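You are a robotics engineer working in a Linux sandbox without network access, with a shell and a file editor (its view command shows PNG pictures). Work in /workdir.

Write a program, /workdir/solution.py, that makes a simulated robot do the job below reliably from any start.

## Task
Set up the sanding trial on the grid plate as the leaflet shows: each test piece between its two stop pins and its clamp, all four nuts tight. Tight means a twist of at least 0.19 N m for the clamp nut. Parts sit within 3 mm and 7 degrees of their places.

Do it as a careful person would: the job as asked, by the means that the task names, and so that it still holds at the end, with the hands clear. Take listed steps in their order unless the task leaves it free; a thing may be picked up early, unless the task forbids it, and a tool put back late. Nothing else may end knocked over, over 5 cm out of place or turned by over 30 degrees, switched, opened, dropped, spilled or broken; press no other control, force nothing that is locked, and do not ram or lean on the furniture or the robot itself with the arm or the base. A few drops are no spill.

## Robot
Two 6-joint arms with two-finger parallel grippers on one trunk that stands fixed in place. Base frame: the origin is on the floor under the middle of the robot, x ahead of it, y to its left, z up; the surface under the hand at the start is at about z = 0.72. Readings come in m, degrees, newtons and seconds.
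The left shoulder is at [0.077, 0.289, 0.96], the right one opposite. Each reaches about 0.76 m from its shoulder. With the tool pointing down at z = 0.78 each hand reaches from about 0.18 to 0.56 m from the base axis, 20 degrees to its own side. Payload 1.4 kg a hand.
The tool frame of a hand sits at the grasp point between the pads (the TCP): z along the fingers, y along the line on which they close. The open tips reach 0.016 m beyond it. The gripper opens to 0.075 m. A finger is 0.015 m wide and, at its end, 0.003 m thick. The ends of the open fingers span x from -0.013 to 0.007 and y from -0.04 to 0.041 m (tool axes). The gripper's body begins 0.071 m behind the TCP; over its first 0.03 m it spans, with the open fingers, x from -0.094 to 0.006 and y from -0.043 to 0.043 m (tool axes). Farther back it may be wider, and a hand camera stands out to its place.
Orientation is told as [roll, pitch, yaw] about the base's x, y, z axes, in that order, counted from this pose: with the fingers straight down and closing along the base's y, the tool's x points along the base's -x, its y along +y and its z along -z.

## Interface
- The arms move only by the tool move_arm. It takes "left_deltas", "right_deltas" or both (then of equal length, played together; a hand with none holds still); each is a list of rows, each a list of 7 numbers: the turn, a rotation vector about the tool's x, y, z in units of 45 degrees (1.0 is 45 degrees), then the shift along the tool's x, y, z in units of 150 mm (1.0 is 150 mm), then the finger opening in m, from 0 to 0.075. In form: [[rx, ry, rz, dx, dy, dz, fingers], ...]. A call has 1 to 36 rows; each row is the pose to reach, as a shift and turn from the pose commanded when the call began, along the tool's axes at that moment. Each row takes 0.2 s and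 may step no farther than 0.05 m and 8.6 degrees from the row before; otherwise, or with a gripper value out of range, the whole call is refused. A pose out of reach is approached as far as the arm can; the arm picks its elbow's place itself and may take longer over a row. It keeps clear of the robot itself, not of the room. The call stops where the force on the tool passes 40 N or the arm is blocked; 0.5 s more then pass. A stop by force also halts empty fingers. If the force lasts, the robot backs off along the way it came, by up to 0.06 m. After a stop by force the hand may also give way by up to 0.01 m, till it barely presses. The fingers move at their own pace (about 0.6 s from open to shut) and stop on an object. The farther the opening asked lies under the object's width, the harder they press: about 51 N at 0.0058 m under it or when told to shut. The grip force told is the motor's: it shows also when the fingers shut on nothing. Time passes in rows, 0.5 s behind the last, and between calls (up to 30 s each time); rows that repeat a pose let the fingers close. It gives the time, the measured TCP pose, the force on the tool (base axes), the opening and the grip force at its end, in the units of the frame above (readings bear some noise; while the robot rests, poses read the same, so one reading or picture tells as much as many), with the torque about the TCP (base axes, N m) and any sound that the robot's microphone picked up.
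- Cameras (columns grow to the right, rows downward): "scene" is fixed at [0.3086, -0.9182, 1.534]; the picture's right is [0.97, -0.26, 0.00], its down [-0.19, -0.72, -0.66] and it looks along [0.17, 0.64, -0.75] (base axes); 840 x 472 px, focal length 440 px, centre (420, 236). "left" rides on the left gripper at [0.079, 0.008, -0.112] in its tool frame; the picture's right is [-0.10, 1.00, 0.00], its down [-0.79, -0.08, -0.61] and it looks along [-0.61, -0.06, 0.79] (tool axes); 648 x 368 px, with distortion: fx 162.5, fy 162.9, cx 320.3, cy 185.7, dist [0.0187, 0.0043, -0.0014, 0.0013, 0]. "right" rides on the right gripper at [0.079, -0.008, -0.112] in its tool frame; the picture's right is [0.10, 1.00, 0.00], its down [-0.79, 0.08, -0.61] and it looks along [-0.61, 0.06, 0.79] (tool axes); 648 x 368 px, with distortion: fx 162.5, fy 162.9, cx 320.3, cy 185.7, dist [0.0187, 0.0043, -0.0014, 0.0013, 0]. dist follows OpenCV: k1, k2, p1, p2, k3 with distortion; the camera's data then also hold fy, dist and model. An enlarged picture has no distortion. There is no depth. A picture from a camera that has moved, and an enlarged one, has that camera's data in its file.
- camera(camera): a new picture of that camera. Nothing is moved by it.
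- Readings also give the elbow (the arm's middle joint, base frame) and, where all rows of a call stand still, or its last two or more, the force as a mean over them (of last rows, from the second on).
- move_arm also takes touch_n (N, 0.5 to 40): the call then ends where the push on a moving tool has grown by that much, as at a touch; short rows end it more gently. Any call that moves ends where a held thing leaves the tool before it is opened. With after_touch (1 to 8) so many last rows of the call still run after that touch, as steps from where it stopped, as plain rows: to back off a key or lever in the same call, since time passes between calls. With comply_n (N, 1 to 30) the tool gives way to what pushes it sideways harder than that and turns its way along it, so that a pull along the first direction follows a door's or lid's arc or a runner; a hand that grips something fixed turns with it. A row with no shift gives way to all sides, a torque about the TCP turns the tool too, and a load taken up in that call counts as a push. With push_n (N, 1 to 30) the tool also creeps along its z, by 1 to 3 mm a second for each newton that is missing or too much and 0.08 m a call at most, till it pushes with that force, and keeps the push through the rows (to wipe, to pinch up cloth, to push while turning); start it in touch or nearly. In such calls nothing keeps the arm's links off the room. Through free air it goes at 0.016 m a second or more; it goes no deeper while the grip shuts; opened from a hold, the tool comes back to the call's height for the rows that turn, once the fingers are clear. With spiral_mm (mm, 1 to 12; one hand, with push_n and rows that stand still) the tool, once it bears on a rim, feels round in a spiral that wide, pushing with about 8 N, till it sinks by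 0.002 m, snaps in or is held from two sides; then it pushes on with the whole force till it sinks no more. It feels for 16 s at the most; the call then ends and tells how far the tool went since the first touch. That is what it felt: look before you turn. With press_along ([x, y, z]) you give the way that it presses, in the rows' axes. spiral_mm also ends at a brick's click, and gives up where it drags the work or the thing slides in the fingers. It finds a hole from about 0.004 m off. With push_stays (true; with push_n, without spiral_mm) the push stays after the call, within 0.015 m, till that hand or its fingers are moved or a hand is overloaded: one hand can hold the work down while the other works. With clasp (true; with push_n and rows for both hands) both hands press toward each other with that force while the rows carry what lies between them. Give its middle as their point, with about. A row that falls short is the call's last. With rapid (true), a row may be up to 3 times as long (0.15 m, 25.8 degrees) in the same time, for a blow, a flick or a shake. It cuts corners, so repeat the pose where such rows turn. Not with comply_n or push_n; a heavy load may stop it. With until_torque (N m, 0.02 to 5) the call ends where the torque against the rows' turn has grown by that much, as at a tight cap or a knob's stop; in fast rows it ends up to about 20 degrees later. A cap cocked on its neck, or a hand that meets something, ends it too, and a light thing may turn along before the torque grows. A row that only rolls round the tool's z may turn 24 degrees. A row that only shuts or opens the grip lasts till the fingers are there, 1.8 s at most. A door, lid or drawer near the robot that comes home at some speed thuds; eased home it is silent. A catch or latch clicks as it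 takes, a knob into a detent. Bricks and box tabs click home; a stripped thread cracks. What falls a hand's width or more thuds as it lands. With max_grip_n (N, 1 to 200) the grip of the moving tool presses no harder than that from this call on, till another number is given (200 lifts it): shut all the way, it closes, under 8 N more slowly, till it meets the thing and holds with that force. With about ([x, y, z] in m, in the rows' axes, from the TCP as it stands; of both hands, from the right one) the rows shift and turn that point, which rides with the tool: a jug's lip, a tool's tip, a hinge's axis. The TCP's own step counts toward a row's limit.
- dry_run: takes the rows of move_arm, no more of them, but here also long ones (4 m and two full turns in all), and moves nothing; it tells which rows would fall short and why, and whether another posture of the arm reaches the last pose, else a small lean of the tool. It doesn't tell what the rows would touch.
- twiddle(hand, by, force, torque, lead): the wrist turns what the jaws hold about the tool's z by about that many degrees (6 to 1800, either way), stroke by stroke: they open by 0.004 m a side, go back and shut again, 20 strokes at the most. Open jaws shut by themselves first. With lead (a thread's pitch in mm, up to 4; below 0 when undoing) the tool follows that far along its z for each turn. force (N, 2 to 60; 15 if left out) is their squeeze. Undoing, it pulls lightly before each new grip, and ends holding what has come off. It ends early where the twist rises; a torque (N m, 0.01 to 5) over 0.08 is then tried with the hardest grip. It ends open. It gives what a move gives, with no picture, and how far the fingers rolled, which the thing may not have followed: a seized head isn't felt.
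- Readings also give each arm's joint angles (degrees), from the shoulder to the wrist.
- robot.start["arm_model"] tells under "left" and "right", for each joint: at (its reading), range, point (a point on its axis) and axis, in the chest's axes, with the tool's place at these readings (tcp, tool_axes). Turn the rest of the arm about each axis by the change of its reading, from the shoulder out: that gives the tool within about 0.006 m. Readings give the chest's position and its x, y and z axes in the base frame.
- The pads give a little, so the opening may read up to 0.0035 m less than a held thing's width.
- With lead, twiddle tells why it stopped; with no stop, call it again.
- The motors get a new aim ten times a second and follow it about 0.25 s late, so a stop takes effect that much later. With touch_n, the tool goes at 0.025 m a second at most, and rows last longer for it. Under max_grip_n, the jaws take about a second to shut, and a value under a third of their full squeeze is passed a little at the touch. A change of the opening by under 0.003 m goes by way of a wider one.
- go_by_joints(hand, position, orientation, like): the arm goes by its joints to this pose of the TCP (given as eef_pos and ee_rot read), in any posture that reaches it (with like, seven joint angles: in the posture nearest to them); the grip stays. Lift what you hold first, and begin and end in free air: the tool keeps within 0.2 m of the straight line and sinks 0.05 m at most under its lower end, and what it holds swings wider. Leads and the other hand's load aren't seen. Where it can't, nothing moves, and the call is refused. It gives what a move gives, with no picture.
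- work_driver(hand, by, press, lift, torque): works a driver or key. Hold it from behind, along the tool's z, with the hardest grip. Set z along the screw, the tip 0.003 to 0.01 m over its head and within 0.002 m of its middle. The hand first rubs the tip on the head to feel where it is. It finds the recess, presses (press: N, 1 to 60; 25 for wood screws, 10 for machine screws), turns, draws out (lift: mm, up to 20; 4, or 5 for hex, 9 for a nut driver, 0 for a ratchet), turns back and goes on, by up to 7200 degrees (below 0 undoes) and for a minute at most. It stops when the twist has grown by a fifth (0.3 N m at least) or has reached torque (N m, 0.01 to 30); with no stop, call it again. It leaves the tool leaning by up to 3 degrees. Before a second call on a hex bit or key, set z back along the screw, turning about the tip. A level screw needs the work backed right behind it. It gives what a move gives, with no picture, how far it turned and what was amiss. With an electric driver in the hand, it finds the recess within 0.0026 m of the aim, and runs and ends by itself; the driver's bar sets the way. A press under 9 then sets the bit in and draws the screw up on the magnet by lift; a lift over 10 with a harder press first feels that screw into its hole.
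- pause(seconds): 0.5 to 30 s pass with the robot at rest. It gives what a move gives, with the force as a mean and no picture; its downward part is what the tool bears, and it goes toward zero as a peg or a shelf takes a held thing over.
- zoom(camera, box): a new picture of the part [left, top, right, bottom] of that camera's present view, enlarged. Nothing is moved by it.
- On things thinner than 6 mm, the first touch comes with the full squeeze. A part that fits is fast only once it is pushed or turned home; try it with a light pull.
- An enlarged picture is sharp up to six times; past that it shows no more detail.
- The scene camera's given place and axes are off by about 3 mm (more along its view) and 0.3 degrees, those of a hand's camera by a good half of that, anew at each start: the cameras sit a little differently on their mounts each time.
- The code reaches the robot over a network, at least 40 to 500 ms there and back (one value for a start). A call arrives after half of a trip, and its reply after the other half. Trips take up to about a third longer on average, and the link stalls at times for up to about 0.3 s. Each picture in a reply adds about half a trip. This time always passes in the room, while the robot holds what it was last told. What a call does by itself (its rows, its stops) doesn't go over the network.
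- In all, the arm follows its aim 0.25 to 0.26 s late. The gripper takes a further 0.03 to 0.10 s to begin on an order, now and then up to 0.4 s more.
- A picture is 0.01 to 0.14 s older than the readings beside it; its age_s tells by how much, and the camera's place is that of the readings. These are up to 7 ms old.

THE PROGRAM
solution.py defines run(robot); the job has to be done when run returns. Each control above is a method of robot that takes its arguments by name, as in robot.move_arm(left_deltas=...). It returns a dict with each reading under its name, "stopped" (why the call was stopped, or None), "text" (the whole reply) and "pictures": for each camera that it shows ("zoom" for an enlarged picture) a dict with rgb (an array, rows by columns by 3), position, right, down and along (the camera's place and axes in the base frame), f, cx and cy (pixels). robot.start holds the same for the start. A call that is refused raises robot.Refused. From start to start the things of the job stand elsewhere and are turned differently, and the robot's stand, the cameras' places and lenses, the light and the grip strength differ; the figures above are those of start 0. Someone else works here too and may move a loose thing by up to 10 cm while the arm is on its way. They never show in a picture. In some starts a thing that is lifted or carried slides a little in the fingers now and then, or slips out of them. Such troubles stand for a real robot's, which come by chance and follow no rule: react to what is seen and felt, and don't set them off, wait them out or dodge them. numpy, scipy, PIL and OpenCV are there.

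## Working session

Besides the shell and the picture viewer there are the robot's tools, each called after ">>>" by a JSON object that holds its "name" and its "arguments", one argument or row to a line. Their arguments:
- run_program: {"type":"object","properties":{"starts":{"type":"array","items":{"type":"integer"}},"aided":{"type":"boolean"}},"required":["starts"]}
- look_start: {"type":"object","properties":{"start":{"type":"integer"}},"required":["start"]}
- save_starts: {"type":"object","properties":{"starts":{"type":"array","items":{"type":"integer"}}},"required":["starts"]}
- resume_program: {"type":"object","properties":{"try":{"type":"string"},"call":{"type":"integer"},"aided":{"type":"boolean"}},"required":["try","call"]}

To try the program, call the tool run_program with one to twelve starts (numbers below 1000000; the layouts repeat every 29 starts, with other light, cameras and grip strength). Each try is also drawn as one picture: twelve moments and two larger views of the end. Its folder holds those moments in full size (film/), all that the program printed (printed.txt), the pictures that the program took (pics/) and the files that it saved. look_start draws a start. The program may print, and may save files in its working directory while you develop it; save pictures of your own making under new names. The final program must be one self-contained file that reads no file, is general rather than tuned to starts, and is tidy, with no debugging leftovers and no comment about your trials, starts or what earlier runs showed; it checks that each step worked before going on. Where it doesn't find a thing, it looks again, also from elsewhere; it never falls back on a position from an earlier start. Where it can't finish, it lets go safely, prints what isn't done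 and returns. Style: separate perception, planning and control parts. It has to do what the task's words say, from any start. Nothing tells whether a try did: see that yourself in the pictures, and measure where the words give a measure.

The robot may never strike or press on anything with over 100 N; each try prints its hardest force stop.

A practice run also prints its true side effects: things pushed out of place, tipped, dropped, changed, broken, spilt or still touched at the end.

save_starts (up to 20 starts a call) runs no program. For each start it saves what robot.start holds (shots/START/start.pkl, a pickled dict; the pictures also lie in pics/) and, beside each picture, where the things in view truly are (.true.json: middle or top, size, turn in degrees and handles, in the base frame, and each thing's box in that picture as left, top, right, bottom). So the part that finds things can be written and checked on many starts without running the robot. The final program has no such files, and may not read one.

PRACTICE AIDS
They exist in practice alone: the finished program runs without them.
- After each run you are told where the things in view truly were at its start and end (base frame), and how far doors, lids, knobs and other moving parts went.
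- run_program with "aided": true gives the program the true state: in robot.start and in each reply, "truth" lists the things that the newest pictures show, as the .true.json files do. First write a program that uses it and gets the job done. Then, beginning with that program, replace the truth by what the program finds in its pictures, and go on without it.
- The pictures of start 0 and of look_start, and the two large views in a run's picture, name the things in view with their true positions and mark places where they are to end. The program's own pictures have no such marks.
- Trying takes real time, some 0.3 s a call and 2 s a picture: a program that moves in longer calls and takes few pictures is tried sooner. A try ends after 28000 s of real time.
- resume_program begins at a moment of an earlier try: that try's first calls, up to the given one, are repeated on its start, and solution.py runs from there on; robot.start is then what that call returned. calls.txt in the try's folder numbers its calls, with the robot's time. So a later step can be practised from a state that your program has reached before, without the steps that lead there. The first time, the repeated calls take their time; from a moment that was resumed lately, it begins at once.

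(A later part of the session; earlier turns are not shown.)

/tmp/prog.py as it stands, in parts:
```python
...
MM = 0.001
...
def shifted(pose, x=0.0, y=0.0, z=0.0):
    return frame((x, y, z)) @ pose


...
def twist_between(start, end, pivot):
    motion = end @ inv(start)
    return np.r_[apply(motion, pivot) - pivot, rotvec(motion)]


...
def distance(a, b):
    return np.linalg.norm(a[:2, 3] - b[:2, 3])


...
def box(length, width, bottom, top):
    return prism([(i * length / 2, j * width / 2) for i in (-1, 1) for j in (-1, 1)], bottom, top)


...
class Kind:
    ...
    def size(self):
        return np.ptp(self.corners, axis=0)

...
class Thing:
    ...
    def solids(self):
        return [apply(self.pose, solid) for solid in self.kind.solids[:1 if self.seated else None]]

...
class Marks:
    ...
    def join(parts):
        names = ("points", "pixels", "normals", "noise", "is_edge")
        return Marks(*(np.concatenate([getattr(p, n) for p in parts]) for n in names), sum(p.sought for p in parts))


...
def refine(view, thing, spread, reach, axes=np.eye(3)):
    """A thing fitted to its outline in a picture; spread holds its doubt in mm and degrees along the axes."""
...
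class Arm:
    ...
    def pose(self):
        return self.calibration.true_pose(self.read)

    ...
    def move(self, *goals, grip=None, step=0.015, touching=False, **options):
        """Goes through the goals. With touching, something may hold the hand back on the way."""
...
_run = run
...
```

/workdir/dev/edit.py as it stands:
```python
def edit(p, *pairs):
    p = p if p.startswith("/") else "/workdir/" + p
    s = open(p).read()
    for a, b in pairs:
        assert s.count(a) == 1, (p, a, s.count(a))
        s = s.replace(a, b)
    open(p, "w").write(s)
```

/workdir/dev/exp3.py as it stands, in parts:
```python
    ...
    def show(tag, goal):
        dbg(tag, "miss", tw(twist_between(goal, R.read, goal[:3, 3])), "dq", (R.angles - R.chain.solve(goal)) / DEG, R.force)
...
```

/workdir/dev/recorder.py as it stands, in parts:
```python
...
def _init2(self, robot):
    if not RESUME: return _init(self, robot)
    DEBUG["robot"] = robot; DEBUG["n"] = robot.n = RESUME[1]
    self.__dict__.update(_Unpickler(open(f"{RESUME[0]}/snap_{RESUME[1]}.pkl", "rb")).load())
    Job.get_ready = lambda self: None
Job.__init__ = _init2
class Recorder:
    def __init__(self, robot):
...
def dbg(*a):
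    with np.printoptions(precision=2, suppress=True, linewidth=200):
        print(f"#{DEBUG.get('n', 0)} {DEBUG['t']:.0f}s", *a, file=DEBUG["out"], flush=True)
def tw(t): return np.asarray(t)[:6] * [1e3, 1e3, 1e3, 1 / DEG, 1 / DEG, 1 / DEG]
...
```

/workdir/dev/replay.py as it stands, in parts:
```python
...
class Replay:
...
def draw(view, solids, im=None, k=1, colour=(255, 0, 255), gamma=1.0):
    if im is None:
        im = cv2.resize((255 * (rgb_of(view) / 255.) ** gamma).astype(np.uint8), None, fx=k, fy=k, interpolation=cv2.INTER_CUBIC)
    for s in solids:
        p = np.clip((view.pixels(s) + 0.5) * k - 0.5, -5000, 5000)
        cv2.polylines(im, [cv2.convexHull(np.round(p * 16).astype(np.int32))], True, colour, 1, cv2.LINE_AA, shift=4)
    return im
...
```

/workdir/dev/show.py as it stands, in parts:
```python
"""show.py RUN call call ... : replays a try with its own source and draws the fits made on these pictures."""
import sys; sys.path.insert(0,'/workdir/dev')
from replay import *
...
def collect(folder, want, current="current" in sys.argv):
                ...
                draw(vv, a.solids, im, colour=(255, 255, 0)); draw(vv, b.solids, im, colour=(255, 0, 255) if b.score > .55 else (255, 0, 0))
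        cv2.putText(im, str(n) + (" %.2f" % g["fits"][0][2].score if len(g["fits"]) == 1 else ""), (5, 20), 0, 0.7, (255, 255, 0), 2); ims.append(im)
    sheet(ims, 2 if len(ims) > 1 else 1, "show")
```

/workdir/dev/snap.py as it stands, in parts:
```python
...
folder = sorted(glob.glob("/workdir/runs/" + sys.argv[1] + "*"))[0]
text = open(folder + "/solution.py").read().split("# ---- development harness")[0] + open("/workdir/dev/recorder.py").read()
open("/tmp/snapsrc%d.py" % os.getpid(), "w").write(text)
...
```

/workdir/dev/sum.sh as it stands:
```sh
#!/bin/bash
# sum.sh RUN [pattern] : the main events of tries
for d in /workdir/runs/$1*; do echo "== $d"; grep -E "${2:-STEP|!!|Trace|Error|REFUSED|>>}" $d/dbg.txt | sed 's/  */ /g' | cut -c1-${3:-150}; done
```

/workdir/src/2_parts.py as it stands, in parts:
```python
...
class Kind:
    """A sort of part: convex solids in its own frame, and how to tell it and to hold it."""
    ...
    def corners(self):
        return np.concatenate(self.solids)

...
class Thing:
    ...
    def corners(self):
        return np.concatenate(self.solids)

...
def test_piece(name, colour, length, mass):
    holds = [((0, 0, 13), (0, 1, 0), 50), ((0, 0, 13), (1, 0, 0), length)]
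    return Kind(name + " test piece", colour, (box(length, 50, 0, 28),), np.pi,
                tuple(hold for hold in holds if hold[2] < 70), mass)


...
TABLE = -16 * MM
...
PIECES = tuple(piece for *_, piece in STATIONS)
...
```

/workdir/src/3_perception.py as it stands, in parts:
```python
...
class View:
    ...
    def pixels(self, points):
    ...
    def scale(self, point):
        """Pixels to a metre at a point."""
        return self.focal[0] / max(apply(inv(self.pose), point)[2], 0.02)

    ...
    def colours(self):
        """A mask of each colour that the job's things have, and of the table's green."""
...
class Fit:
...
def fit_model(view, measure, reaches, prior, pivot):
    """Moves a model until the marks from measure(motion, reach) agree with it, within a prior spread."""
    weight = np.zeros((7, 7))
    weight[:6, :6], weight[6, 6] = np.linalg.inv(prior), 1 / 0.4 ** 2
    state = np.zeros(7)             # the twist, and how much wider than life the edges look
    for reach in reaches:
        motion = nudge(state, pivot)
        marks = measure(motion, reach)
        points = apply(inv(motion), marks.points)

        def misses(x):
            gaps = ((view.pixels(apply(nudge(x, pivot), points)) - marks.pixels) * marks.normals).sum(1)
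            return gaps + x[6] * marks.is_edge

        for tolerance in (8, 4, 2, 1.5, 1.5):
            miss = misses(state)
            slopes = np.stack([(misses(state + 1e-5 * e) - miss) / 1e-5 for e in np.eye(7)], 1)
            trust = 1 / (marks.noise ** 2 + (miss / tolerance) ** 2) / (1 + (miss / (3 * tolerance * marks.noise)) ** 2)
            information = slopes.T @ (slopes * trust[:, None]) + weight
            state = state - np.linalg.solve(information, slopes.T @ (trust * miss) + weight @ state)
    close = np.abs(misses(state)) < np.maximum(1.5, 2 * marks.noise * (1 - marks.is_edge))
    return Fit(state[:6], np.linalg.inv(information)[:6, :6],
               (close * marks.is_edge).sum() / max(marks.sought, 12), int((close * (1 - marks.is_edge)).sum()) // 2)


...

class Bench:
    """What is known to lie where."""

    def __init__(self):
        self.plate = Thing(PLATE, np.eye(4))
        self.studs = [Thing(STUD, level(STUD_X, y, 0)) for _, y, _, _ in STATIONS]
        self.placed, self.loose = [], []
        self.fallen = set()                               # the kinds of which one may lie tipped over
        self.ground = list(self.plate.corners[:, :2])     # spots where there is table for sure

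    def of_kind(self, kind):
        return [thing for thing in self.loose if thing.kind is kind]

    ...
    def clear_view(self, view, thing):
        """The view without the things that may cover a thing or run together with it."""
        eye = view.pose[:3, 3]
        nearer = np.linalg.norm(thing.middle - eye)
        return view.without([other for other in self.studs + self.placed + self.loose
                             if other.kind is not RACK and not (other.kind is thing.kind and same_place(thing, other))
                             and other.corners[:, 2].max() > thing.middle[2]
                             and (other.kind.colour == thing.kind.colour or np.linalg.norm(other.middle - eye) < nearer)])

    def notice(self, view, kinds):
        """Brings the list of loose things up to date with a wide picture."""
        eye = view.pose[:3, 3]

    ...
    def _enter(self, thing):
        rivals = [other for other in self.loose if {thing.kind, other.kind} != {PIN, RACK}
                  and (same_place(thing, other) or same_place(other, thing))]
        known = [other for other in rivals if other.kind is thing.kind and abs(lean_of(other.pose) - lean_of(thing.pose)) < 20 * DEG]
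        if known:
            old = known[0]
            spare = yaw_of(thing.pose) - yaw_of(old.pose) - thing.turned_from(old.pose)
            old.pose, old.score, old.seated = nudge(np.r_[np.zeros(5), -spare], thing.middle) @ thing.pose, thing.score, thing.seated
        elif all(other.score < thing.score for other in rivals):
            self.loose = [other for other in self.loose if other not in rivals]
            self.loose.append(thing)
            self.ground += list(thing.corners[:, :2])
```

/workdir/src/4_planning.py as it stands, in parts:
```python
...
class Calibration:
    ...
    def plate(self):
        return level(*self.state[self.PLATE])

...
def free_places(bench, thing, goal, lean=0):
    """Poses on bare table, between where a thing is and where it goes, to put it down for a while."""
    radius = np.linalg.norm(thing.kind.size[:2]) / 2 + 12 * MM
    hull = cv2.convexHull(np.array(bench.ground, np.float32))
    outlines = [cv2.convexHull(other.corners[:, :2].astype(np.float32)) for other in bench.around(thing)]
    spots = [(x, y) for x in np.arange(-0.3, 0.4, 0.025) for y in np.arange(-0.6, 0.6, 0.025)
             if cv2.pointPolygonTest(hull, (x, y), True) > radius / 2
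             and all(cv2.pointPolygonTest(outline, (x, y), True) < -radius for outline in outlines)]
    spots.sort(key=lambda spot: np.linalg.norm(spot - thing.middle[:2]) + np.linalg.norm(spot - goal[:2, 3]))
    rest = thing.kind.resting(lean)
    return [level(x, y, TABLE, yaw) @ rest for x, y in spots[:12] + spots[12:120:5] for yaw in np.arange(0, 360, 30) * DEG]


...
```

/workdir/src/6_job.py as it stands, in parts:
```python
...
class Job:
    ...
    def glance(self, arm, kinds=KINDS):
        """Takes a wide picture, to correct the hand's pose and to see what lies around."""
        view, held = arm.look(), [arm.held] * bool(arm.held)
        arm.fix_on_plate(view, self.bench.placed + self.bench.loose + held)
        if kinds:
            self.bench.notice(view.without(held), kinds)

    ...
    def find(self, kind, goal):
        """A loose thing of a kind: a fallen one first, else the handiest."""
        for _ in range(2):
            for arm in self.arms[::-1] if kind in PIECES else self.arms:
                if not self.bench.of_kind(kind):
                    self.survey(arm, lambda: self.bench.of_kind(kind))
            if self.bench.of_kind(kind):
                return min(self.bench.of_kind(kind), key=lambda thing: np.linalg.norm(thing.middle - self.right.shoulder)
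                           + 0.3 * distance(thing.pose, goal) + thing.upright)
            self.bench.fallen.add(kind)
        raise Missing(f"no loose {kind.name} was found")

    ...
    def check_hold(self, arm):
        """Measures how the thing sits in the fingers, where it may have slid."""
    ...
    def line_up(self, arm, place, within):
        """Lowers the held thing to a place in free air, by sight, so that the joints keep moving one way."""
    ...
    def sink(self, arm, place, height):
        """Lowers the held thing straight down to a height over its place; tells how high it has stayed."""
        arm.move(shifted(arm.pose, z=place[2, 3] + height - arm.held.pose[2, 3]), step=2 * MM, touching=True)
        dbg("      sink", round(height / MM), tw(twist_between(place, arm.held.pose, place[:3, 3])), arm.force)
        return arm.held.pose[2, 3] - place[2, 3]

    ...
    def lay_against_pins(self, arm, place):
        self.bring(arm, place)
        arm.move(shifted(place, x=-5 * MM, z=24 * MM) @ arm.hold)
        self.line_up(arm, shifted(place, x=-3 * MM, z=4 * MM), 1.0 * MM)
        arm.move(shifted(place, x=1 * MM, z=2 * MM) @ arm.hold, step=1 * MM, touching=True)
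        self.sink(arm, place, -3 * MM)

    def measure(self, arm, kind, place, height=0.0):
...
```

View /workdir/pics/show.png

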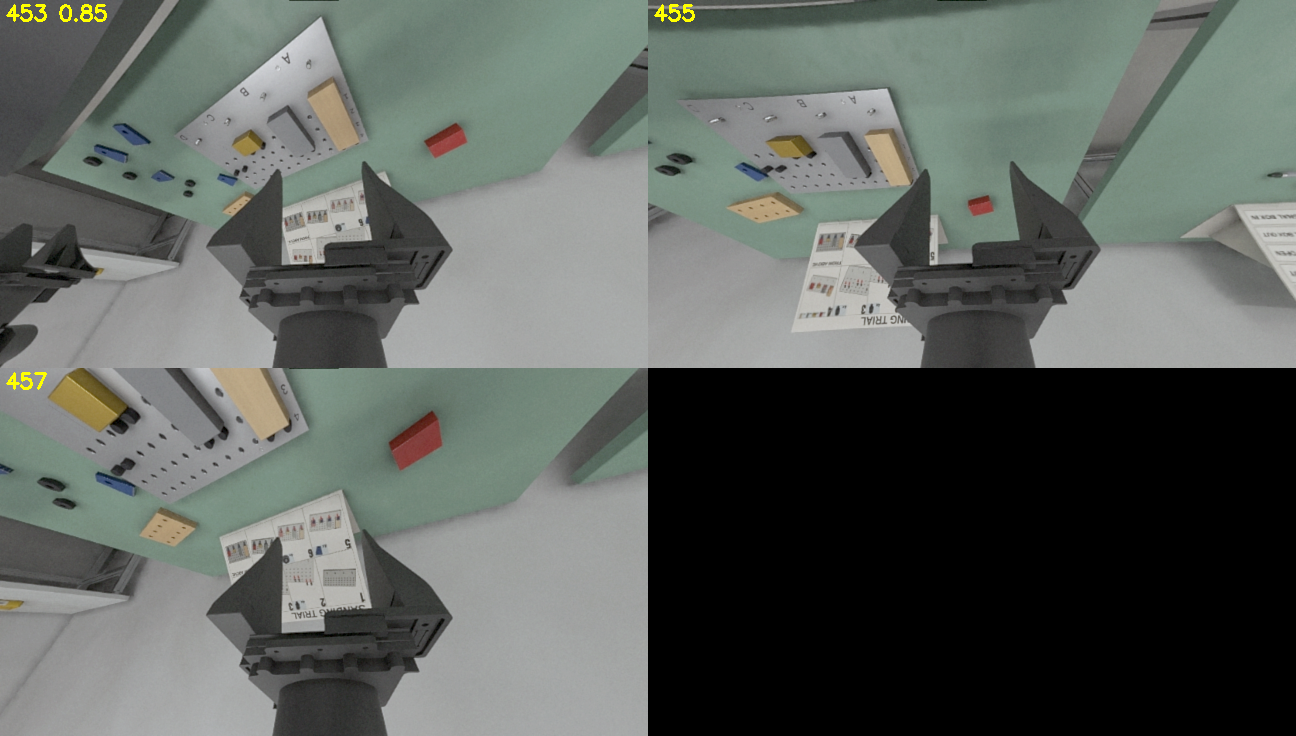

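View /workdir/start0/pics/000_scene.png

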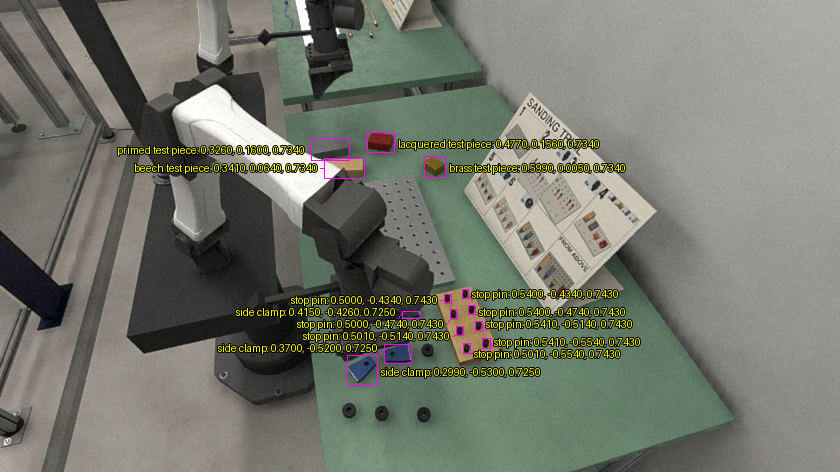

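```bash
cd /workdir && cat > /tmp/bev.py <<'EOF'
import sys; sys.path.insert(0,'/workdir/dev')
from show import *
folder = glob.glob("/workdir/runs/024*")[0]
calls=[382,384,387,406,410,412,416,423,427,445,450,462,464]
m, got = collect(folder, lambda n: n in calls, False)
with contextlib.redirect_stdout(io.StringIO()):
    try: m._run(Replay(folder, m.DEBUG, stop=max(calls)))
    except (End, m.Trouble) as e: pass
import dataclasses
for n in calls:
    v,a,b = got[n]["fits"][0]
    L = b.kind.size[0]*1e3
    out=[]
    for bev in (0,0.5,0.8,1.1,1.5,2):
        solid = np.r_[m.box(L,50-2*bev,bev,28-bev), m.box(L-2*bev,50,bev,28-bev), m.box(L-2*bev,50-2*bev,0,28)]
        k = dataclasses.replace(b.kind, solids=(solid,))
        r = m.refine(v, m.Thing(k,b.pose), (3,3,3,.1,.1,5), 2e-3)
        out.append("%.2f z%5.1f"%(r.score, r.pose[2,3]*1e3))
    print(n, b.kind.name[:5], " | ".join(out))
EOF
python3 /tmp/bev.py
```

```text
382 prime 0.88 z-19.3 | 0.98 z-18.2 | 0.98 z-17.5 | 0.99 z-16.8 | 0.86 z-16.0 | 0.73 z-15.0
384 prime 0.98 z-18.7 | 0.93 z-17.6 | 0.87 z-17.1 | 0.79 z-16.4 | 0.88 z-15.7 | 0.87 z-14.9
387 prime 0.99 z-18.1 | 0.96 z-17.3 | 0.86 z-16.8 | 0.83 z-16.2 | 0.92 z-15.5 | 0.91 z-14.8
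406 prime 0.81 z -2.0 | 0.84 z -1.2 | 0.84 z -0.5 | 0.83 z  0.1 | 0.82 z  1.0 | 0.79 z  1.8
410 brass 0.65 z-17.3 | 0.81 z-16.8 | 0.97 z-17.2 | 0.81 z-17.4 | 0.88 z-17.5 | 0.56 z-16.4
412 brass 0.80 z-17.1 | 0.74 z-17.4 | 0.94 z-17.5 | 0.84 z-17.7 | 0.72 z-17.5 | 0.43 z-16.1
416 brass 0.53 z-17.5 | 0.93 z-17.4 | 0.83 z-17.5 | 0.89 z-17.6 | 0.77 z-17.7 | 0.39 z-16.5
423 brass 0.64 z-17.5 | 0.79 z-17.3 | 0.98 z-17.6 | 0.86 z-17.7 | 0.73 z-17.4 | 0.60 z-16.7
427 brass 0.56 z-16.6 | 0.96 z-16.5 | 0.80 z-16.6 | 0.80 z-16.6 | 0.82 z-16.8 | 0.49 z-15.4
445 brass 0.84 z -0.4 | 0.86 z -0.2 | 0.98 z -0.5 | 0.91 z -0.7 | 0.71 z -0.5 | 0.64 z  0.3
450 brass 0.68 z -2.1 | 0.80 z -2.0 | 0.93 z -2.0 | 0.84 z -2.0 | 0.84 z -2.4 | 0.54 z -1.1
462 brass 0.76 z -2.0 | 0.81 z -2.1 | 0.97 z -2.0 | 0.84 z -2.1 | 0.92 z -2.3 | 0.80 z -2.4
464 brass 0.49 z -2.2 | 0.75 z -2.1 | 0.92 z -2.0 | 0.81 z -2.0 | 0.87 z -2.3 | 0.38 z -0.8
```

```bash
cd /workdir && cat > /tmp/e.py <<'EOF'
import sys; sys.path.insert(0,'/workdir/dev')
from edit import edit
edit('src/2_parts.py',
('''    return Kind(name + " test piece", colour, (box(length, 50, 0, 28),), np.pi,
                tuple(hold for hold in holds if hold[2] < 70), mass)''',
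'''    bevelled = np.r_[box(length, 48.4, 0.8, 27.2), box(length - 1.6, 50, 0.8, 27.2), box(length - 1.6, 48.4, 0, 28)]
    return Kind(name + " test piece", colour, (bevelled,), np.pi, tuple(hold for hold in holds if hold[2] < 70), mass)'''))
edit('src/3_perception.py',
('''    close = np.abs(misses(state)) < np.maximum(1.5, 2 * marks.noise * (1 - marks.is_edge))''',
'''    allowed = np.where(marks.is_edge, 0.3 * MM * view.scale(pivot), 2 * marks.noise)
    close = np.abs(misses(state)) < np.clip(allowed, 1.5, np.where(marks.is_edge, 2.2, np.inf))'''),
('''        self.ground = list(self.plate.corners[:, :2])     # spots where there is table for sure
''','''        self.spots = np.stack(np.meshgrid(np.arange(-0.3, 0.4, CELL), np.arange(-0.6, 0.6, CELL), TABLE), -1)[:, :, 0]
        self.bare = np.zeros(self.spots.shape[:2], bool)  # the spots where the table itself has been seen
'''),
('''class Bench:
''','''CELL = 10 * MM


class Bench:
'''),
('''        eye = view.pose[:3, 3]

        def near(thing):
            return distance(view.pose, thing.pose) < 0.12 + 0.9 * (eye[2] - TABLE)

''','''        eye = view.pose[:3, 3]
        sight = 0.12 + 0.9 * (eye[2] - TABLE)

        def near(thing):
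            return distance(view.pose, thing.pose) < sight

        green = (view.colours()["green"] & (view.hidden == 0)).astype(np.uint8)
        green = cv2.remap(green, np.clip(view.pixels(self.spots), -1e4, 1e4).astype(np.float32), None, cv2.INTER_NEAREST)
        self.bare |= (green > 0) & (np.linalg.norm(self.spots - eye, axis=-1) < np.hypot(sight, eye[2] - TABLE))
'''),
('''            self.ground += list(thing.corners[:, :2])
''',''))
edit('src/4_planning.py',
('''    hull = cv2.convexHull(np.array(bench.ground, np.float32))
''','''    free = bench.bare | (np.linalg.norm((bench.spots - thing.middle)[..., :2], axis=-1) < radius + 0.02)
    room = (cv2.distanceTransform(free.astype(np.uint8), cv2.DIST_L2, 5) - 0.5) * CELL
'''),
('''    spots = [(x, y) for x in np.arange(-0.3, 0.4, 0.025) for y in np.arange(-0.6, 0.6, 0.025)
             if cv2.pointPolygonTest(hull, (x, y), True) > radius / 2
             and all(''','''    spots = [(x, y) for x, y, _ in bench.spots[::2, ::2][room[::2, ::2] > radius]
             if all('''),
('spots[:12] + spots[12:120:5]', 'spots[:24:2] + spots[24:200:8]'))
edit('src/6_job.py',
('''            if self.bench.of_kind(kind):
                return min(''','''            if self.bench.of_kind(kind) and kind in PIECES:
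                return max(self.bench.of_kind(kind), key=lambda thing: thing.score)
            if self.bench.of_kind(kind):
                return min('''),
('''        self.line_up(arm, shifted(place, x=-3 * MM, z=4 * MM), 1.0 * MM)
        arm.move(shifted(place, x=1 * MM, z=2 * MM) @ arm.hold, step=1 * MM, touching=True)
        self.sink(arm, place, -3 * MM)
''','''        aim = shifted(place, x=-0.3 * MM)
        for attempt in range(5):
            if attempt:
                arm.move(shifted(arm.pose, x=-2 * MM, z=14 * MM), step=5 * MM)
            self.line_up(arm, shifted(aim, x=-1.5 * MM, z=3 * MM), 1.0 * MM)
            arm.move(shifted(aim, z=-2 * MM) @ arm.hold, step=2 * MM, touching=True)
            self.glance(arm, ())
            self.check_hold(arm)
            miss = twist_between(arm.held.pose, place, place[:3, 3])
            dbg("      laid", tw(miss), arm.force)
            if np.linalg.norm(miss[:2]) < 1.3 * MM + 0.15 * MM * attempt:
                break
            aim = shifted(aim, *np.clip(0.5 * miss[:2], -1 * MM, 1 * MM))
        if miss[2] < -1 * MM:
            self.sink(arm, place, -3 * MM)
'''))
EOF
python3 /tmp/e.py && cat dev/snap.py && python3 - <<'EOF'
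import re
p='/workdir/dev/recorder.py'
s=open(p).read()
s=s.replace("    Job.get_ready = lambda self: None\n","    Job.get_ready = lambda self: None\n    for k, v in Bench().__dict__.items(): self.bench.__dict__.setdefault(k, v)\n")
open(p,'w').write(s)
EOF
./build.sh resume 022_start7 378
```

```text
"""snap.py RUN LAST : writes state snapshots for an older try by replaying its own source."""
import sys; sys.path.insert(0,'/workdir/dev')
from replay import *
folder = sorted(glob.glob("/workdir/runs/" + sys.argv[1] + "*"))[0]
text = open(folder + "/solution.py").read().split("# ---- development harness")[0] + open("/workdir/dev/recorder.py").read()
open("/tmp/snapsrc%d.py" % os.getpid(), "w").write(text)
m = program(source="/tmp/snapsrc%d.py" % os.getpid()); m.DEBUG["out"] = open("/dev/null", "w"); m.DEBUG["snap"] = folder
try: m._run(Replay(folder, m.DEBUG, stop=int(sys.argv[2])))
except End as e: print("END", e)
```

>>> {"name": "resume_program", "arguments": {
  "try": "022_start7",
  "call": 378
}}

```text
start 7: the program ran to its end; ended at 1258 s after 927 calls; force stops 0; side effects: tf nut2 is still touched; picture: runs/025_start7/film.png
truly, at the start (base frame, m): beech test piece middle [0.27, 0.135, 0.734], turned -95.0 degrees; stop pin middle [0.509, -0.352, 0.743], turned -78.0 degrees; stop pin middle [0.518, -0.391, 0.743], turned -78.0 degrees; side clamp middle [0.212, -0.371, 0.725], turned -113.0 degrees; primed test piece middle [0.327, 0.277, 0.734], turned -77.0 degrees; stop pin middle [0.526, -0.43, 0.743], turned -78.0 degrees; stop pin middle [0.534, -0.469, 0.743], turned -78.0 degrees; side clamp middle [0.213, -0.475, 0.725], turned -74.0 degrees; brass test piece middle [0.428, 0.157, 0.734], turned -105.0 degrees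; stop pin middle [0.549, -0.344, 0.743], turned -78.0 degrees; stop pin middle [0.557, -0.383, 0.743], turned -78.0 degrees; side clamp middle [0.414, -0.33, 0.725], turned -69.0 degrees; lacquered test piece middle [0.584, 0.241, 0.734], turned -164.0 degrees; stop pin middle [0.565, -0.422, 0.743], turned -78.0 degrees; stop pin middle [0.573, -0.461, 0.743], turned -78.0 degrees; side clamp middle [0.312, -0.475, 0.725], turned -9.0 degrees
truly, at the end (base frame, m): beech test piece middle [0.39, 0.043, 0.75], turned -90.0 degrees; stop pin middle [0.462, 0.06, 0.738], turned -29.0 degrees; stop pin middle [0.462, 0.028, 0.738], turned -29.0 degrees; side clamp middle [0.297, 0.044, 0.741], turned -91.0 degrees; primed test piece middle [0.373, -0.051, 0.75], turned -90.0 degrees; stop pin middle [0.43, -0.068, 0.738], turned -15.0 degrees; stop pin middle [0.366, -0.164, 0.738], turned -45.0 degrees; side clamp middle [0.298, -0.052, 0.741], turned -92.0 degrees; brass test piece middle [0.341, -0.148, 0.75], turned -90.0 degrees; stop pin middle [0.43, -0.037, 0.738], turned -23.0 degrees; stop pin middle [0.366, -0.132, 0.738], turned -45.0 degrees; side clamp middle [0.297, -0.245, 0.741], turned -92.0 degrees; lacquered test piece middle [0.356, -0.245, 0.75], turned 89.0 degrees; stop pin middle [0.398, -0.228, 0.738], turned -60.0 degrees; stop pin middle [0.398, -0.26, 0.738], turned -60.0 degrees; side clamp middle [0.297, -0.149, 0.741], turned -92.0 degrees
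Stopped: the right arm fell short
Stopped: the right arm fell short
Not done: nut at A
Not done: nut at B
Not done: nut at C
Not done: nut at D
```

```bash
cd /workdir && dev/sum.sh 025 "STEP|!!|Trace|Error|REFUSED|>>|leg |laid|measured|turns|stroke" 140 | head -90
```

```text
== /workdir/runs/025_start7
#378 0s STEP primed test piece B
#378 0s leg left final cost 0.2 tilts [0, 0] yaws 13 0 width 50
#403 435s laid [-0.64 1.65 -0.51 0.28 -0.02 0.09] [ 10.9 -11.5 -1.1]
#415 443s laid [ 1.36 -0.61 -0.29 0.27 -0.04 0.14] [ 6. -6.3 0.6]
#423 450s laid [ 1.5 -1.05 0.09 0.2 -0.16 -0.01] [ 0.1 -0.2 0.9]
#431 456s laid [ 0.73 -1.29 0.02 -0.07 -0.27 -0. ] [ 0.4 -1.1 1.5]
#435 460s measured primed test piece [-0.63 1.04 -0.14 -0.02 0.08 -0.16] 0.79
#435 460s STEP brass test piece C
#435 460s leg left final cost 0.7 tilts [20, 20] yaws -15 0 width 50
#469 490s laid [-1.68 1.98 0.3 0.18 -0.26 0.01] [-2.1 3.4 -3.7]
#485 501s laid [ 0.89 -1.41 0.3 -0.03 -0.28 0.02] [-2.3 3.8 -3.4]
#493 507s laid [-0.14 0.41 0.14 0.07 0.08 -0.18] [-0.9 1.5 -2. ]
#497 510s measured brass test piece [-0.28 -3.75 -0.1 0.03 0.01 -1.34] 0.94
#497 510s !! the brass test piece does not sit well
#497 510s STEP brass test piece C
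#497 510s leg right final cost 0.1 tilts [0, 0] yaws -1 0 width 50
#521 538s laid [ 2.17 0.75 1.22 -0.05 -0.17 -0.09] [-1.1 0.7 -3.5]
#529 544s laid [-1.1 0.48 1.21 0.21 -0.16 0.19] [ 1.4 1. -3. ]
#533 548s measured brass test piece [ 0.51 -0.6 -0.49 0.03 0.01 -0.21] 0.93
#533 548s STEP lacquered test piece D
#533 548s leg left [-40. 240. -16. 0. 0. 60.] cost 4.3 tilts [20, 20] yaws 15 -30 width 68
#555 579s leg right final cost 0.1 tilts [10, 10] yaws 60 0 width 50
#583 612s laid [ 2.14 0.01 1.15 -0. -0.23 -0.13] [-1.7 0.2 0.3]
#593 620s laid [0.66 0.77 1.3 0.09 0.11 0.06] [-1.6 -1.1 0.8]
#597 623s measured lacquered test piece [-1.87 -1.04 -0.28 -0. -0.06 -0.07] 0.92
#597 623s STEP clamp A
#597 623s leg right [-107.66 -264.42 -16. 0. 0. 30. ] cost 4.9 tilts [-20, -20] yaws -112 -60 width 49
#598 623s >> dry_run ["right hand would fall short: row 16, 17, 18, 19, 20, 21, 22, 23, 24 (row 16: the arm would meet the robot's body; sho
#598 623s leg right [ -87.66 -244.42 -16. 0. 0. 30. ] cost 4.9 tilts [-20, -20] yaws -112 -60 width 49
#599 623s >> dry_run ["right hand would fall short: row 16, 17, 18, 19, 20, 21, 22, 23, 24 (row 16: the arm would meet the robot's body; sho
#599 623s leg right [ -84.42 -247.66 -16. 0. 0. 60. ] cost 4.9 tilts [-20, -20] yaws -112 -30 width 49
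#600 623s >> dry_run ["right hand would fall short: row 9, 10, 11, 12, 13 (row 9: the arm would meet the robot's body; short by 0.009 m and 
#600 623s leg right [ -87.66 -264.42 -16. 0. 0. 30. ] cost 5.0 tilts [-20, -20] yaws -112 -60 width 49
#601 623s >> dry_run ["right hand would fall short: row 16, 17, 18, 19, 20, 21, 22, 23, 24 (row 16: the arm would meet the robot's body; sho
#601 623s leg right [-104.42 -252.34 -16. 0. 0. -60. ] cost 5.0 tilts [-30, -30] yaws -22 -60 width 31
#620 649s leg right final cost 0.2 tilts [0, 0] yaws -60 0 width 31
#671 695s measured clamp [ 0.33 -0.56 0.77 0.14 -0.14 -1.09] 0.93
#671 695s STEP clamp B
#671 695s leg right final cost 0.2 tilts [0, 0] yaws 16 0 width 31
#702 730s measured clamp [-0.12 1.37 0.25 0.23 -0.2 -1.59] 0.94
#702 730s STEP clamp C
#702 730s leg right final cost 0.8 tilts [0, 0] yaws 80 0 width 31
#728 759s measured clamp [ 0.29 -0.31 -2. 0.02 -0.12 -2.09] 0.87
#728 759s STEP clamp D
#730 762s leg right final cost 0.0 tilts [0, 0] yaws 18 0 width 31
#757 789s measured clamp [-0.21 -0.62 -0.09 0.15 -0.18 -1.91] 0.83
#757 789s STEP nut A
#757 789s leg right final cost 0.0 tilts [0, 0] yaws -60 60 width 25
#773 808s turns [171.18 -58.82]
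#870 888s !! the nut does not go into its place
#870 888s STEP nut A
#877 900s leg left final cost 0.1 tilts [0, 0] yaws -120 -45 width 25
#879 906s >> dry_run ["left hand would fall short: row 13, 14, 15, 16, 17 (row 13: the arm would meet the robot's body; short by 0.003 m and
#879 906s leg left final cost 0.1 tilts [0, 0] yaws -120 -60 width 25
#880 906s >> dry_run ["left hand would fall short: row 13, 14, 15, 16, 17 (row 13: the arm would meet the robot's body; short by 0.003 m and
#880 906s leg left final cost 0.1 tilts [0, 0] yaws -120 -30 width 25
#881 906s >> dry_run ["left hand would fall short: row 13, 14, 15, 16, 17 (row 13: the arm would meet the robot's body; short by 0.003 m and
#881 906s leg left final cost 0.1 tilts [0, 0] yaws -120 -75 width 25
#882 906s >> dry_run ["left hand would fall short: row 13, 14, 15, 16 (row 13: the arm would meet the robot's body; short by 0.014 m and 4.0
#882 906s leg left final cost 0.2 tilts [0, 0] yaws -120 -15 width 25
#883 906s >> dry_run ["left hand would fall short: row 13, 14, 15, 16, 17 (row 13: the arm would meet the robot's body; short by 0.014 m and
#883 906s leg left final cost 0.2 tilts [0, 0] yaws -120 -90 width 25
#884 906s >> dry_run ["left hand would fall short: row 25, 26, 27, 28, 29, 30, 31 (row 25: the arm would meet the robot's body; short by 0.0
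#884 906s leg left final cost 0.2 tilts [0, 0] yaws -120 0 width 25
#885 906s >> dry_run ["left hand would fall short: row 13, 14, 15, 16, 17 (row 13: the arm would meet the robot's body; short by 0.003 m and
#885 906s leg left final cost 0.2 tilts [0, 0] yaws -120 -105 width 25
#886 906s >> dry_run ["left hand would fall short: row 25, 26, 27, 28, 29, 30, 31 (row 25: the arm would meet the robot's body; short by 0.0
#886 906s leg left final cost 0.2 tilts [0, 0] yaws -120 15 width 25
#887 906s >> dry_run ["left hand would fall short: row 13, 14, 15, 16, 17, 18 (row 13: the arm would meet the robot's body; short by 0.003 m
#887 906s leg left final cost 0.3 tilts [0, 0] yaws -120 -120 width 25
#888 906s >> dry_run ["left hand would fall short: row 25, 26, 27, 28, 29, 30, 31 (row 25: the arm would meet the robot's body; short by 0.0
#888 906s leg left final cost 0.2 tilts [0, 0] yaws -135 -45 width 25
#889 906s >> dry_run ["left hand would fall short: row 13, 14, 15, 16, 17, 18 (row 13: the arm would meet the robot's body; short by 0.013 m
#889 906s leg left final cost 0.3 tilts [0, 0] yaws -120 30 width 25
#890 906s >> dry_run ["left hand would fall short: row 13, 14, 15, 16, 17, 18 (row 13: the arm would meet the robot's body; short by 0.003 m
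#890 906s leg left final cost 0.2 tilts [0, 0] yaws -135 -60 width 25
#891 906s >> dry_run ["left hand would fall short: row 13, 14, 15, 16, 17, 18 (row 13: the arm would meet the robot's body; short by 0.013 m
#891 906s leg left final cost 0.2 tilts [0, 0] yaws -135 -30 width 25
#892 906s >> dry_run ["left hand would fall short: row 12, 13, 14, 15, 16, 17, 18 (row 12: the arm would meet the robot's body; short by 0.0
#892 906s leg left final cost 0.2 tilts [0, 0] yaws -135 -75 width 25
#893 906s >> dry_run ["left hand would fall short: row 13, 14, 15, 16, 17 (row 13: the arm would meet the robot's body; short by 0.013 m and
#893 906s leg left final cost 0.2 tilts [0, 0] yaws -135 -15 width 25
#894 906s >> dry_run ["left hand would fall short: row 13, 14, 15, 16, 17, 18, 19 (row 13: the arm would meet the robot's body; short by 0.0
#894 906s leg left final cost 0.2 tilts [0, 0] yaws -135 -90 width 25
#895 906s >> dry_run ["left hand would fall short: row 12, 13, 14, 15, 16, 17 (row 12: the arm would meet the robot's body; short by 0.005 m
#895 906s leg left final cost 0.3 tilts [0, 0] yaws -135 0 width 25
#896 906s >> dry_run ["left hand would fall short: row 13, 14, 15, 16, 17, 18, 19 (row 13: the arm would meet the robot's body; short by 0.0
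#896 906s leg left final cost 0.4 tilts [0, 0] yaws -120 -135 width 25
#897 906s >> dry_run ["left hand would fall short: row 25, 26, 27, 28, 29, 30, 31 (row 25: the arm would meet the robot's body; short by 0.0
```

View /workdir/runs/025_start7/film.png

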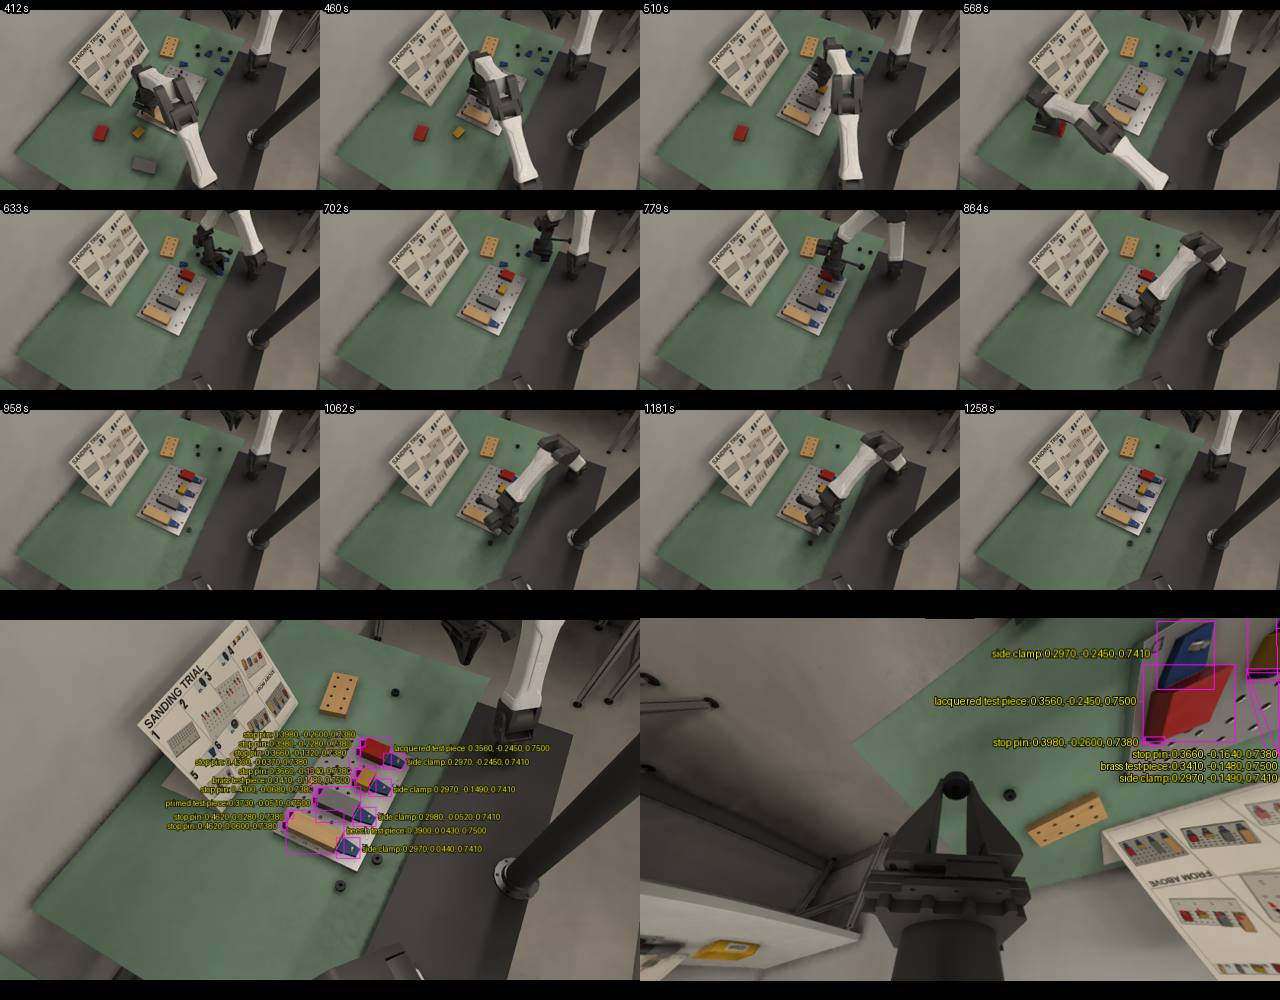

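```bash
cd /workdir && awk -F'[# ]' '$2>=757 && $2<=872' runs/025_start7/dbg.txt | grep -E "sink|hold|line up (0|-0|3)|closed|spot" | sed 's/  */ /g' | cut -c1-120 | head -64; dev/sum.sh 025 "STEP|!!|turns|fell" 100 | tail -22
```

```text
#761 793s spot [-3.21 -3.37 -0.39 -0.03 0.04 -0. ] 0.83 z -16.4
#763 795s spot [ 1.1 -1.17 0.47 -0.04 0.04 0. ] 0.83 z -15.9
#766 798s spot [ 0.6 0.81 0.69 -0.04 0.04 -0. ] 0.78 z -15.2
#767 799s closed 0.0233 [ 0.3 -0.7 0. ]
#768 799s hold [ 0.13 0.01 0.03 0.05 -0.34 0.18] 0.8
#768 799s hold [-0.11 0.04 0.41 0.06 -1.84 0.38] 0.76
#772 808s hold [-0. -0.1 -0.02 -0.68 0.13 0.14] 0.58
#772 808s hold [-1.97 0.25 -3.3 0.11 0.3 -0.06] 0.05
#776 814s hold [-0.21 0.15 0.25 0.28 -0. 0.25] 0.86
#776 814s hold [-0.36 0.17 0.48 0.77 -0.42 0.29] 0.83
#780 817s line up 3 [ 0.49 1.53 -1.9 0.17 -0.26 0.03] [ 0. -0.6 0.5]
#782 818s line up 0 [ 0.41 -0.34 0.97 0.01 -0.04 -0.08] [-3.4 -7.2 1. ]
#783 820s sink 2 [-0.47 1.04 11.4 -0.05 -0.13 -0.01] [-1.7 -0.6 6.1]
#785 822s hold [-0.06 -0.04 0.1 0.39 -0.16 -0.63] 0.76
#785 822s hold [-1.02 -0.16 1.44 1.75 -8.21 -0.25] 0.68
#789 824s line up 3 [-1.28 -0.51 -2.57 -0.21 0.16 0.15] [-0.9 0.5 0.5]
#791 826s line up 0 [-0.5 0.3 0.74 0.06 0.01 0.09] [ 0.5 -0.7 0.4]
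#792 828s sink 2 [ 0.26 -0.2 11.31 0.1 -0.24 -0.07] [-1.3 -1. 5.2]
#794 829s hold [ 0.02 0.03 -0.02 0. 0. 0.19] 0.8
#794 829s hold [ 0.01 0.03 -0.01 -0.04 0. 0.43] 0.83
#798 832s line up 3 [ 1.38 1.9 -0.93 0.48 -0.33 -0.08] [-0.8 -2.6 0.4]
#800 833s line up 0 [ 0.37 -0.35 -0.31 0.03 -0.06 -0.01] [0.3 0.8 0.2]
#801 835s sink 2 [-0.24 -0.69 11.24 0.05 -0.05 -0.08] [-0.6 0.8 4.8]
#803 837s hold [-0.02 0.01 0.04 -0.07 -0.14 0.43] 0.77
#803 837s hold [ 0.05 0.02 -0.07 -0.03 0.25 0.52] 0.79
#807 839s line up 3 [ 1.4 1.91 -0.79 0.37 -0.25 0.1 ] [-1.6 -2.1 0.8]
#809 840s line up 0 [ 0.59 0.89 -0.07 0.11 0.01 -0.19] [-0.6 -0.3 0.3]
#811 842s line up -0.7 [-0.31 -0.88 0.69 -0.26 0.17 -0.03] [-0.2 -0.6 0. ]
#812 844s sink 2 [ 1.39 1.84 11.35 0.36 -0.19 -0.05] [-0.3 1.3 4.9]
#814 846s hold [-0.06 -0.07 0.08 0.21 -0.14 0.11] 0.8
#814 846s hold [-0.56 -0.04 0.79 0.1 -3.28 0.3 ] 0.74
#818 848s line up 3 [ 0.06 -0.97 -1.59 0.18 -0.18 0.12] [-3.1 -4.5 0.9]
#820 849s line up 0 [-0.96 -0.79 0.07 0.04 0.25 -0.17] [ 0.5 2.2 -0.3]
#822 851s line up -0.7 [ 0.28 0.2 1.29 -0.1 0.08 -0.12] [ 0.3 2.7 -1.4]
#823 853s sink 2 [-1.6 -0.55 11.19 -0. -0.06 0.12] [-0.6 -0.9 5.4]
#825 854s hold [ 0.01 0.05 -0.02 -0.02 0.16 0.08] 0.83
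#825 854s hold [-0.01 0.07 0.02 -0.17 0.08 0.17] 0.87
#829 857s line up 3 [ 0.29 -1.36 -0.69 -0.1 -0.13 0.08] [ 3.8 8.3 -2.9]
#831 858s line up 0 [ 0.8 0.99 1.1 0.17 -0.16 -0.21] [ 1. 2.2 -0.6]
#833 859s line up -0.7 [ 0.37 0.85 0.8 0.1 -0.07 0.06] [-0.3 -2.1 0.3]
#834 861s sink 2 [ 1.4 -1.52 10.94 0.08 -0.06 -0.15] [1.8 2. 6.8]
#836 863s hold [ 0.03 -0.01 -0.04 -0.09 -0.06 0.07] 0.78
#836 863s hold [-0.16 0.04 0.26 -0.48 -1.4 0.24] 0.76
#840 865s line up 3 [ 0.78 0.87 -2.36 0.21 0.04 -0.09] [ 3.6 4.3 -0.9]
#842 867s line up 0 [ 0.33 0.73 -0.16 -0.03 -0.19 -0.15] [-0.4 1.1 0. ]
#843 869s sink 2 [-1.23 0.71 10.99 0.05 0.29 0.15] [-1.5 -1. 4.8]
#845 870s hold [ 0.01 -0. -0.03 -0.03 0.05 -0.42] 0.81
#845 870s hold [-0.1 0.01 0.13 -0.67 -0.62 0.19] 0.8
#849 873s line up 3 [-1.09 -1.9 -3.32 0.06 0.12 -0.26] [-1.6 -2. 0.4]
#851 874s line up 0 [-0.31 1.65 1.01 0.19 -0.21 0.12] [2.6 4.5 0. ]
#853 876s line up -0.7 [ 0.19 1.09 1.22 0.2 -0.22 0.27] [ 0.6 -0.6 2.8]
#857 878s line up 3 [ 0.54 1.33 -1.84 -0.07 0.04 -0.02] [0.8 1.3 0.5]
#859 880s line up 0 [-1.13 -3.79 -0.76 -0.23 0.16 -0.12] [-1.1 -2.1 0.6]
#861 881s line up -0.7 [ 1.19 3.28 0.91 0.3 -0.13 0.13] [ 0.1 3.3 -1.4]
#865 884s line up 3 [-0.81 -1.77 -2.77 -0.14 0.14 -0.03] [ 0. -0.4 0.8]
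#867 885s line up 0 [ 0.6 1.42 1.12 0.23 -0.02 0.03] [0.9 1.5 1.2]
#868 887s sink 2 [-1.16 -3.01 11.5 -0.15 -0.08 -0.22] [0. 1.3 6.2]
#870 888s hold [-0.02 0.03 0.02 0.14 0.07 0.25] 0.79
#870 888s hold [-0.13 0.02 0.17 -0.22 -0.15 0.2 ] 0.81
#870 888s !! the nut does not go into its place
#870 888s STEP nut A
#1014 982s turns [ 68.33 -161.67]
#1017 985s !! the left hand cannot reach [-0.085 0.13 0.058]
#1017 985s STEP nut A
#1041 1019s turns [170.88 -54.12]
#1139 1103s !! the nut does not go into its place
#1139 1103s STEP nut A
#1157 1127s !! the nut is not where it was seen
#1157 1127s STEP nut A
#1173 1149s turns [171.39 -58.61]
#1280 1235s !! the nut does not go into its place
#1280 1235s STEP nut A
#1284 1240s !! the right arm fell short
#1284 1240s STEP nut A
#1288 1243s !! the right arm fell short
#1288 1243s STEP nut A
#1292 1245s !! the right arm fell short
#1292 1245s STEP nut A
#1296 1248s !! the right arm fell short
#1296 1248s STEP nut A
#1300 1250s !! the right arm fell short
```

```bash
cd /workdir && python3 - <<'EOF'
import re
p='dev/show.py'
s=open(p).read()
s=s.replace('''        cv2.putText(im''','''        if "studs" in sys.argv: draw(v, [t.solids[0] for t in m.Bench().studs], im, colour=(0, 255, 0))
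        cv2.putText(im''')
open(p,'w').write(s)
EOF
python3 dev/show.py 025 671 768 776 785 794 803 studs
```

```text
(no output)
```

View /workdir/pics/show.png

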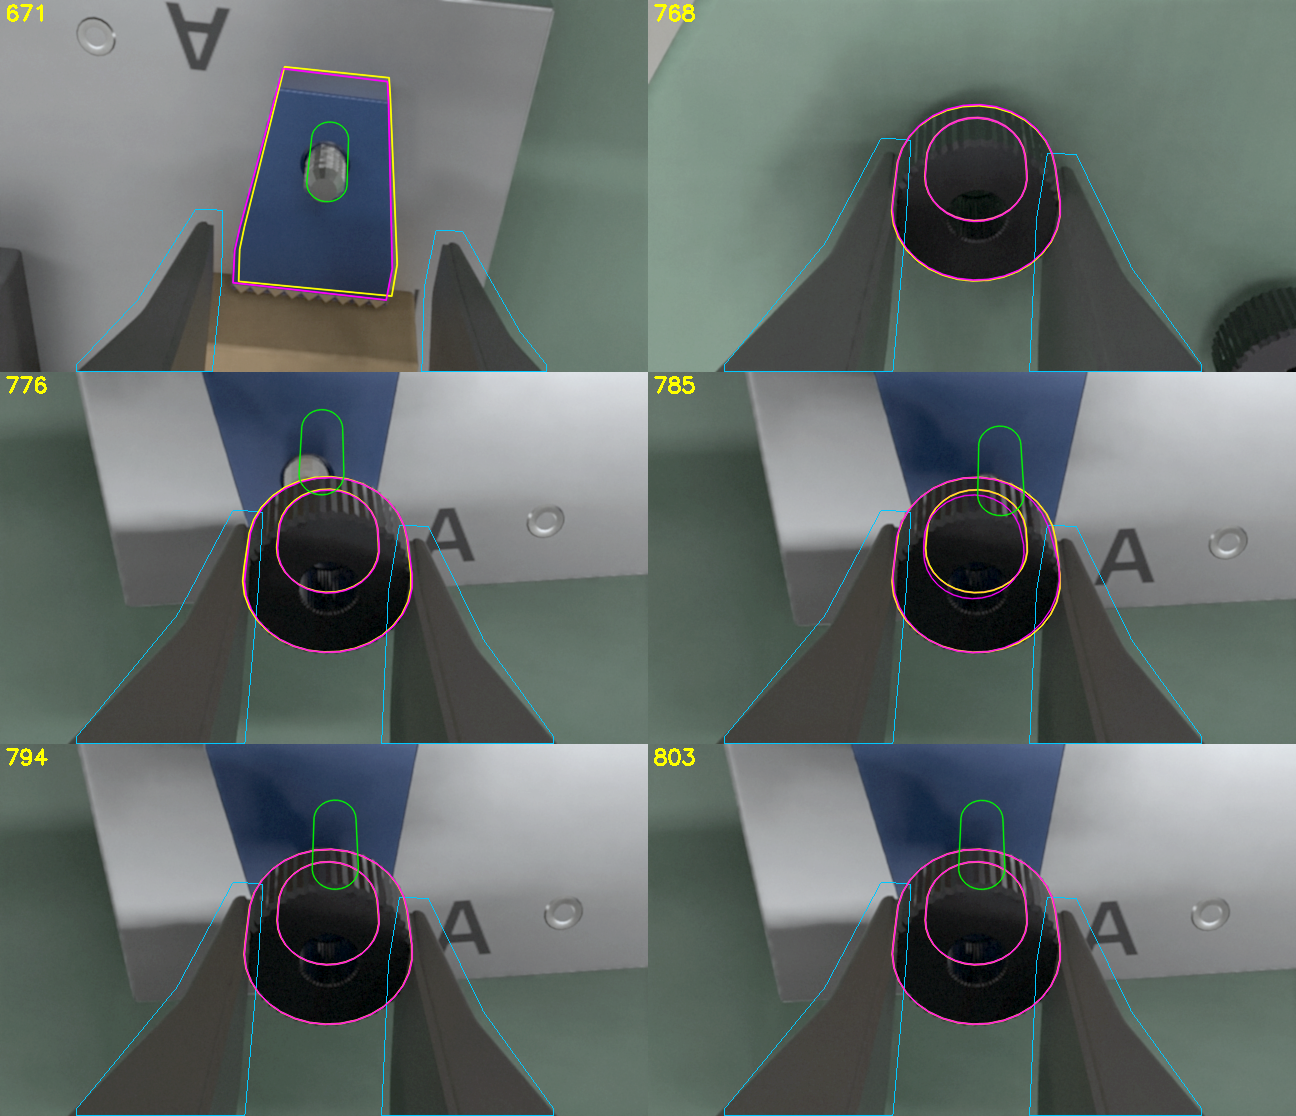

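```bash
cd /workdir && awk -F'[# ]' '$2>=770 && $2<=802' runs/025_start7/dbg.txt | grep -E "plate" | sed 's/  */ /g' | cut -c1-120 | head -14; python3 dev/show.py 025 775 782 studs
```

```text
#771 808s plate [-1.18 1.47 1. 0.28 0.18 0.05] sd [0.22 0.18 0.35] 0.88 8
#775 814s plate [-0.79 3.04 0.8 0.56 0.09 0.17] sd [0.57 0.33 0.48] 0.69 0
#778 815s plate [-0.7 3.39 0.89 0.63 0.07 0.2 ] sd [0.57 0.33 0.48] 0.74 0
#780 817s plate [-0.69 3.38 0.94 0.62 0.06 0.19] sd [0.58 0.33 0.47] 0.65 0
#782 818s plate [-0.99 3.16 0.93 0.56 0.12 0.18] sd [0.57 0.32 0.47] 0.72 0
#787 823s plate [-1.06 2.93 0.81 0.52 0.14 0.17] sd [0.57 0.33 0.48] 0.68 0
#789 824s plate [-0.75 3.18 0.87 0.57 0.07 0.19] sd [0.57 0.32 0.48] 0.68 0
#791 826s plate [-0.91 3.22 0.92 0.58 0.11 0.18] sd [0.58 0.31 0.48] 0.74 0
#796 830s plate [-0.83 3.32 0.87 0.6 0.08 0.21] sd [0.56 0.33 0.48] 0.74 0
#798 832s plate [-0.84 3.55 0.99 0.63 0.08 0.2 ] sd [0.57 0.32 0.47] 0.75 0
#800 833s plate [-0.76 3.53 0.99 0.64 0.07 0.2 ] sd [0.57 0.31 0.47] 0.79 0
```

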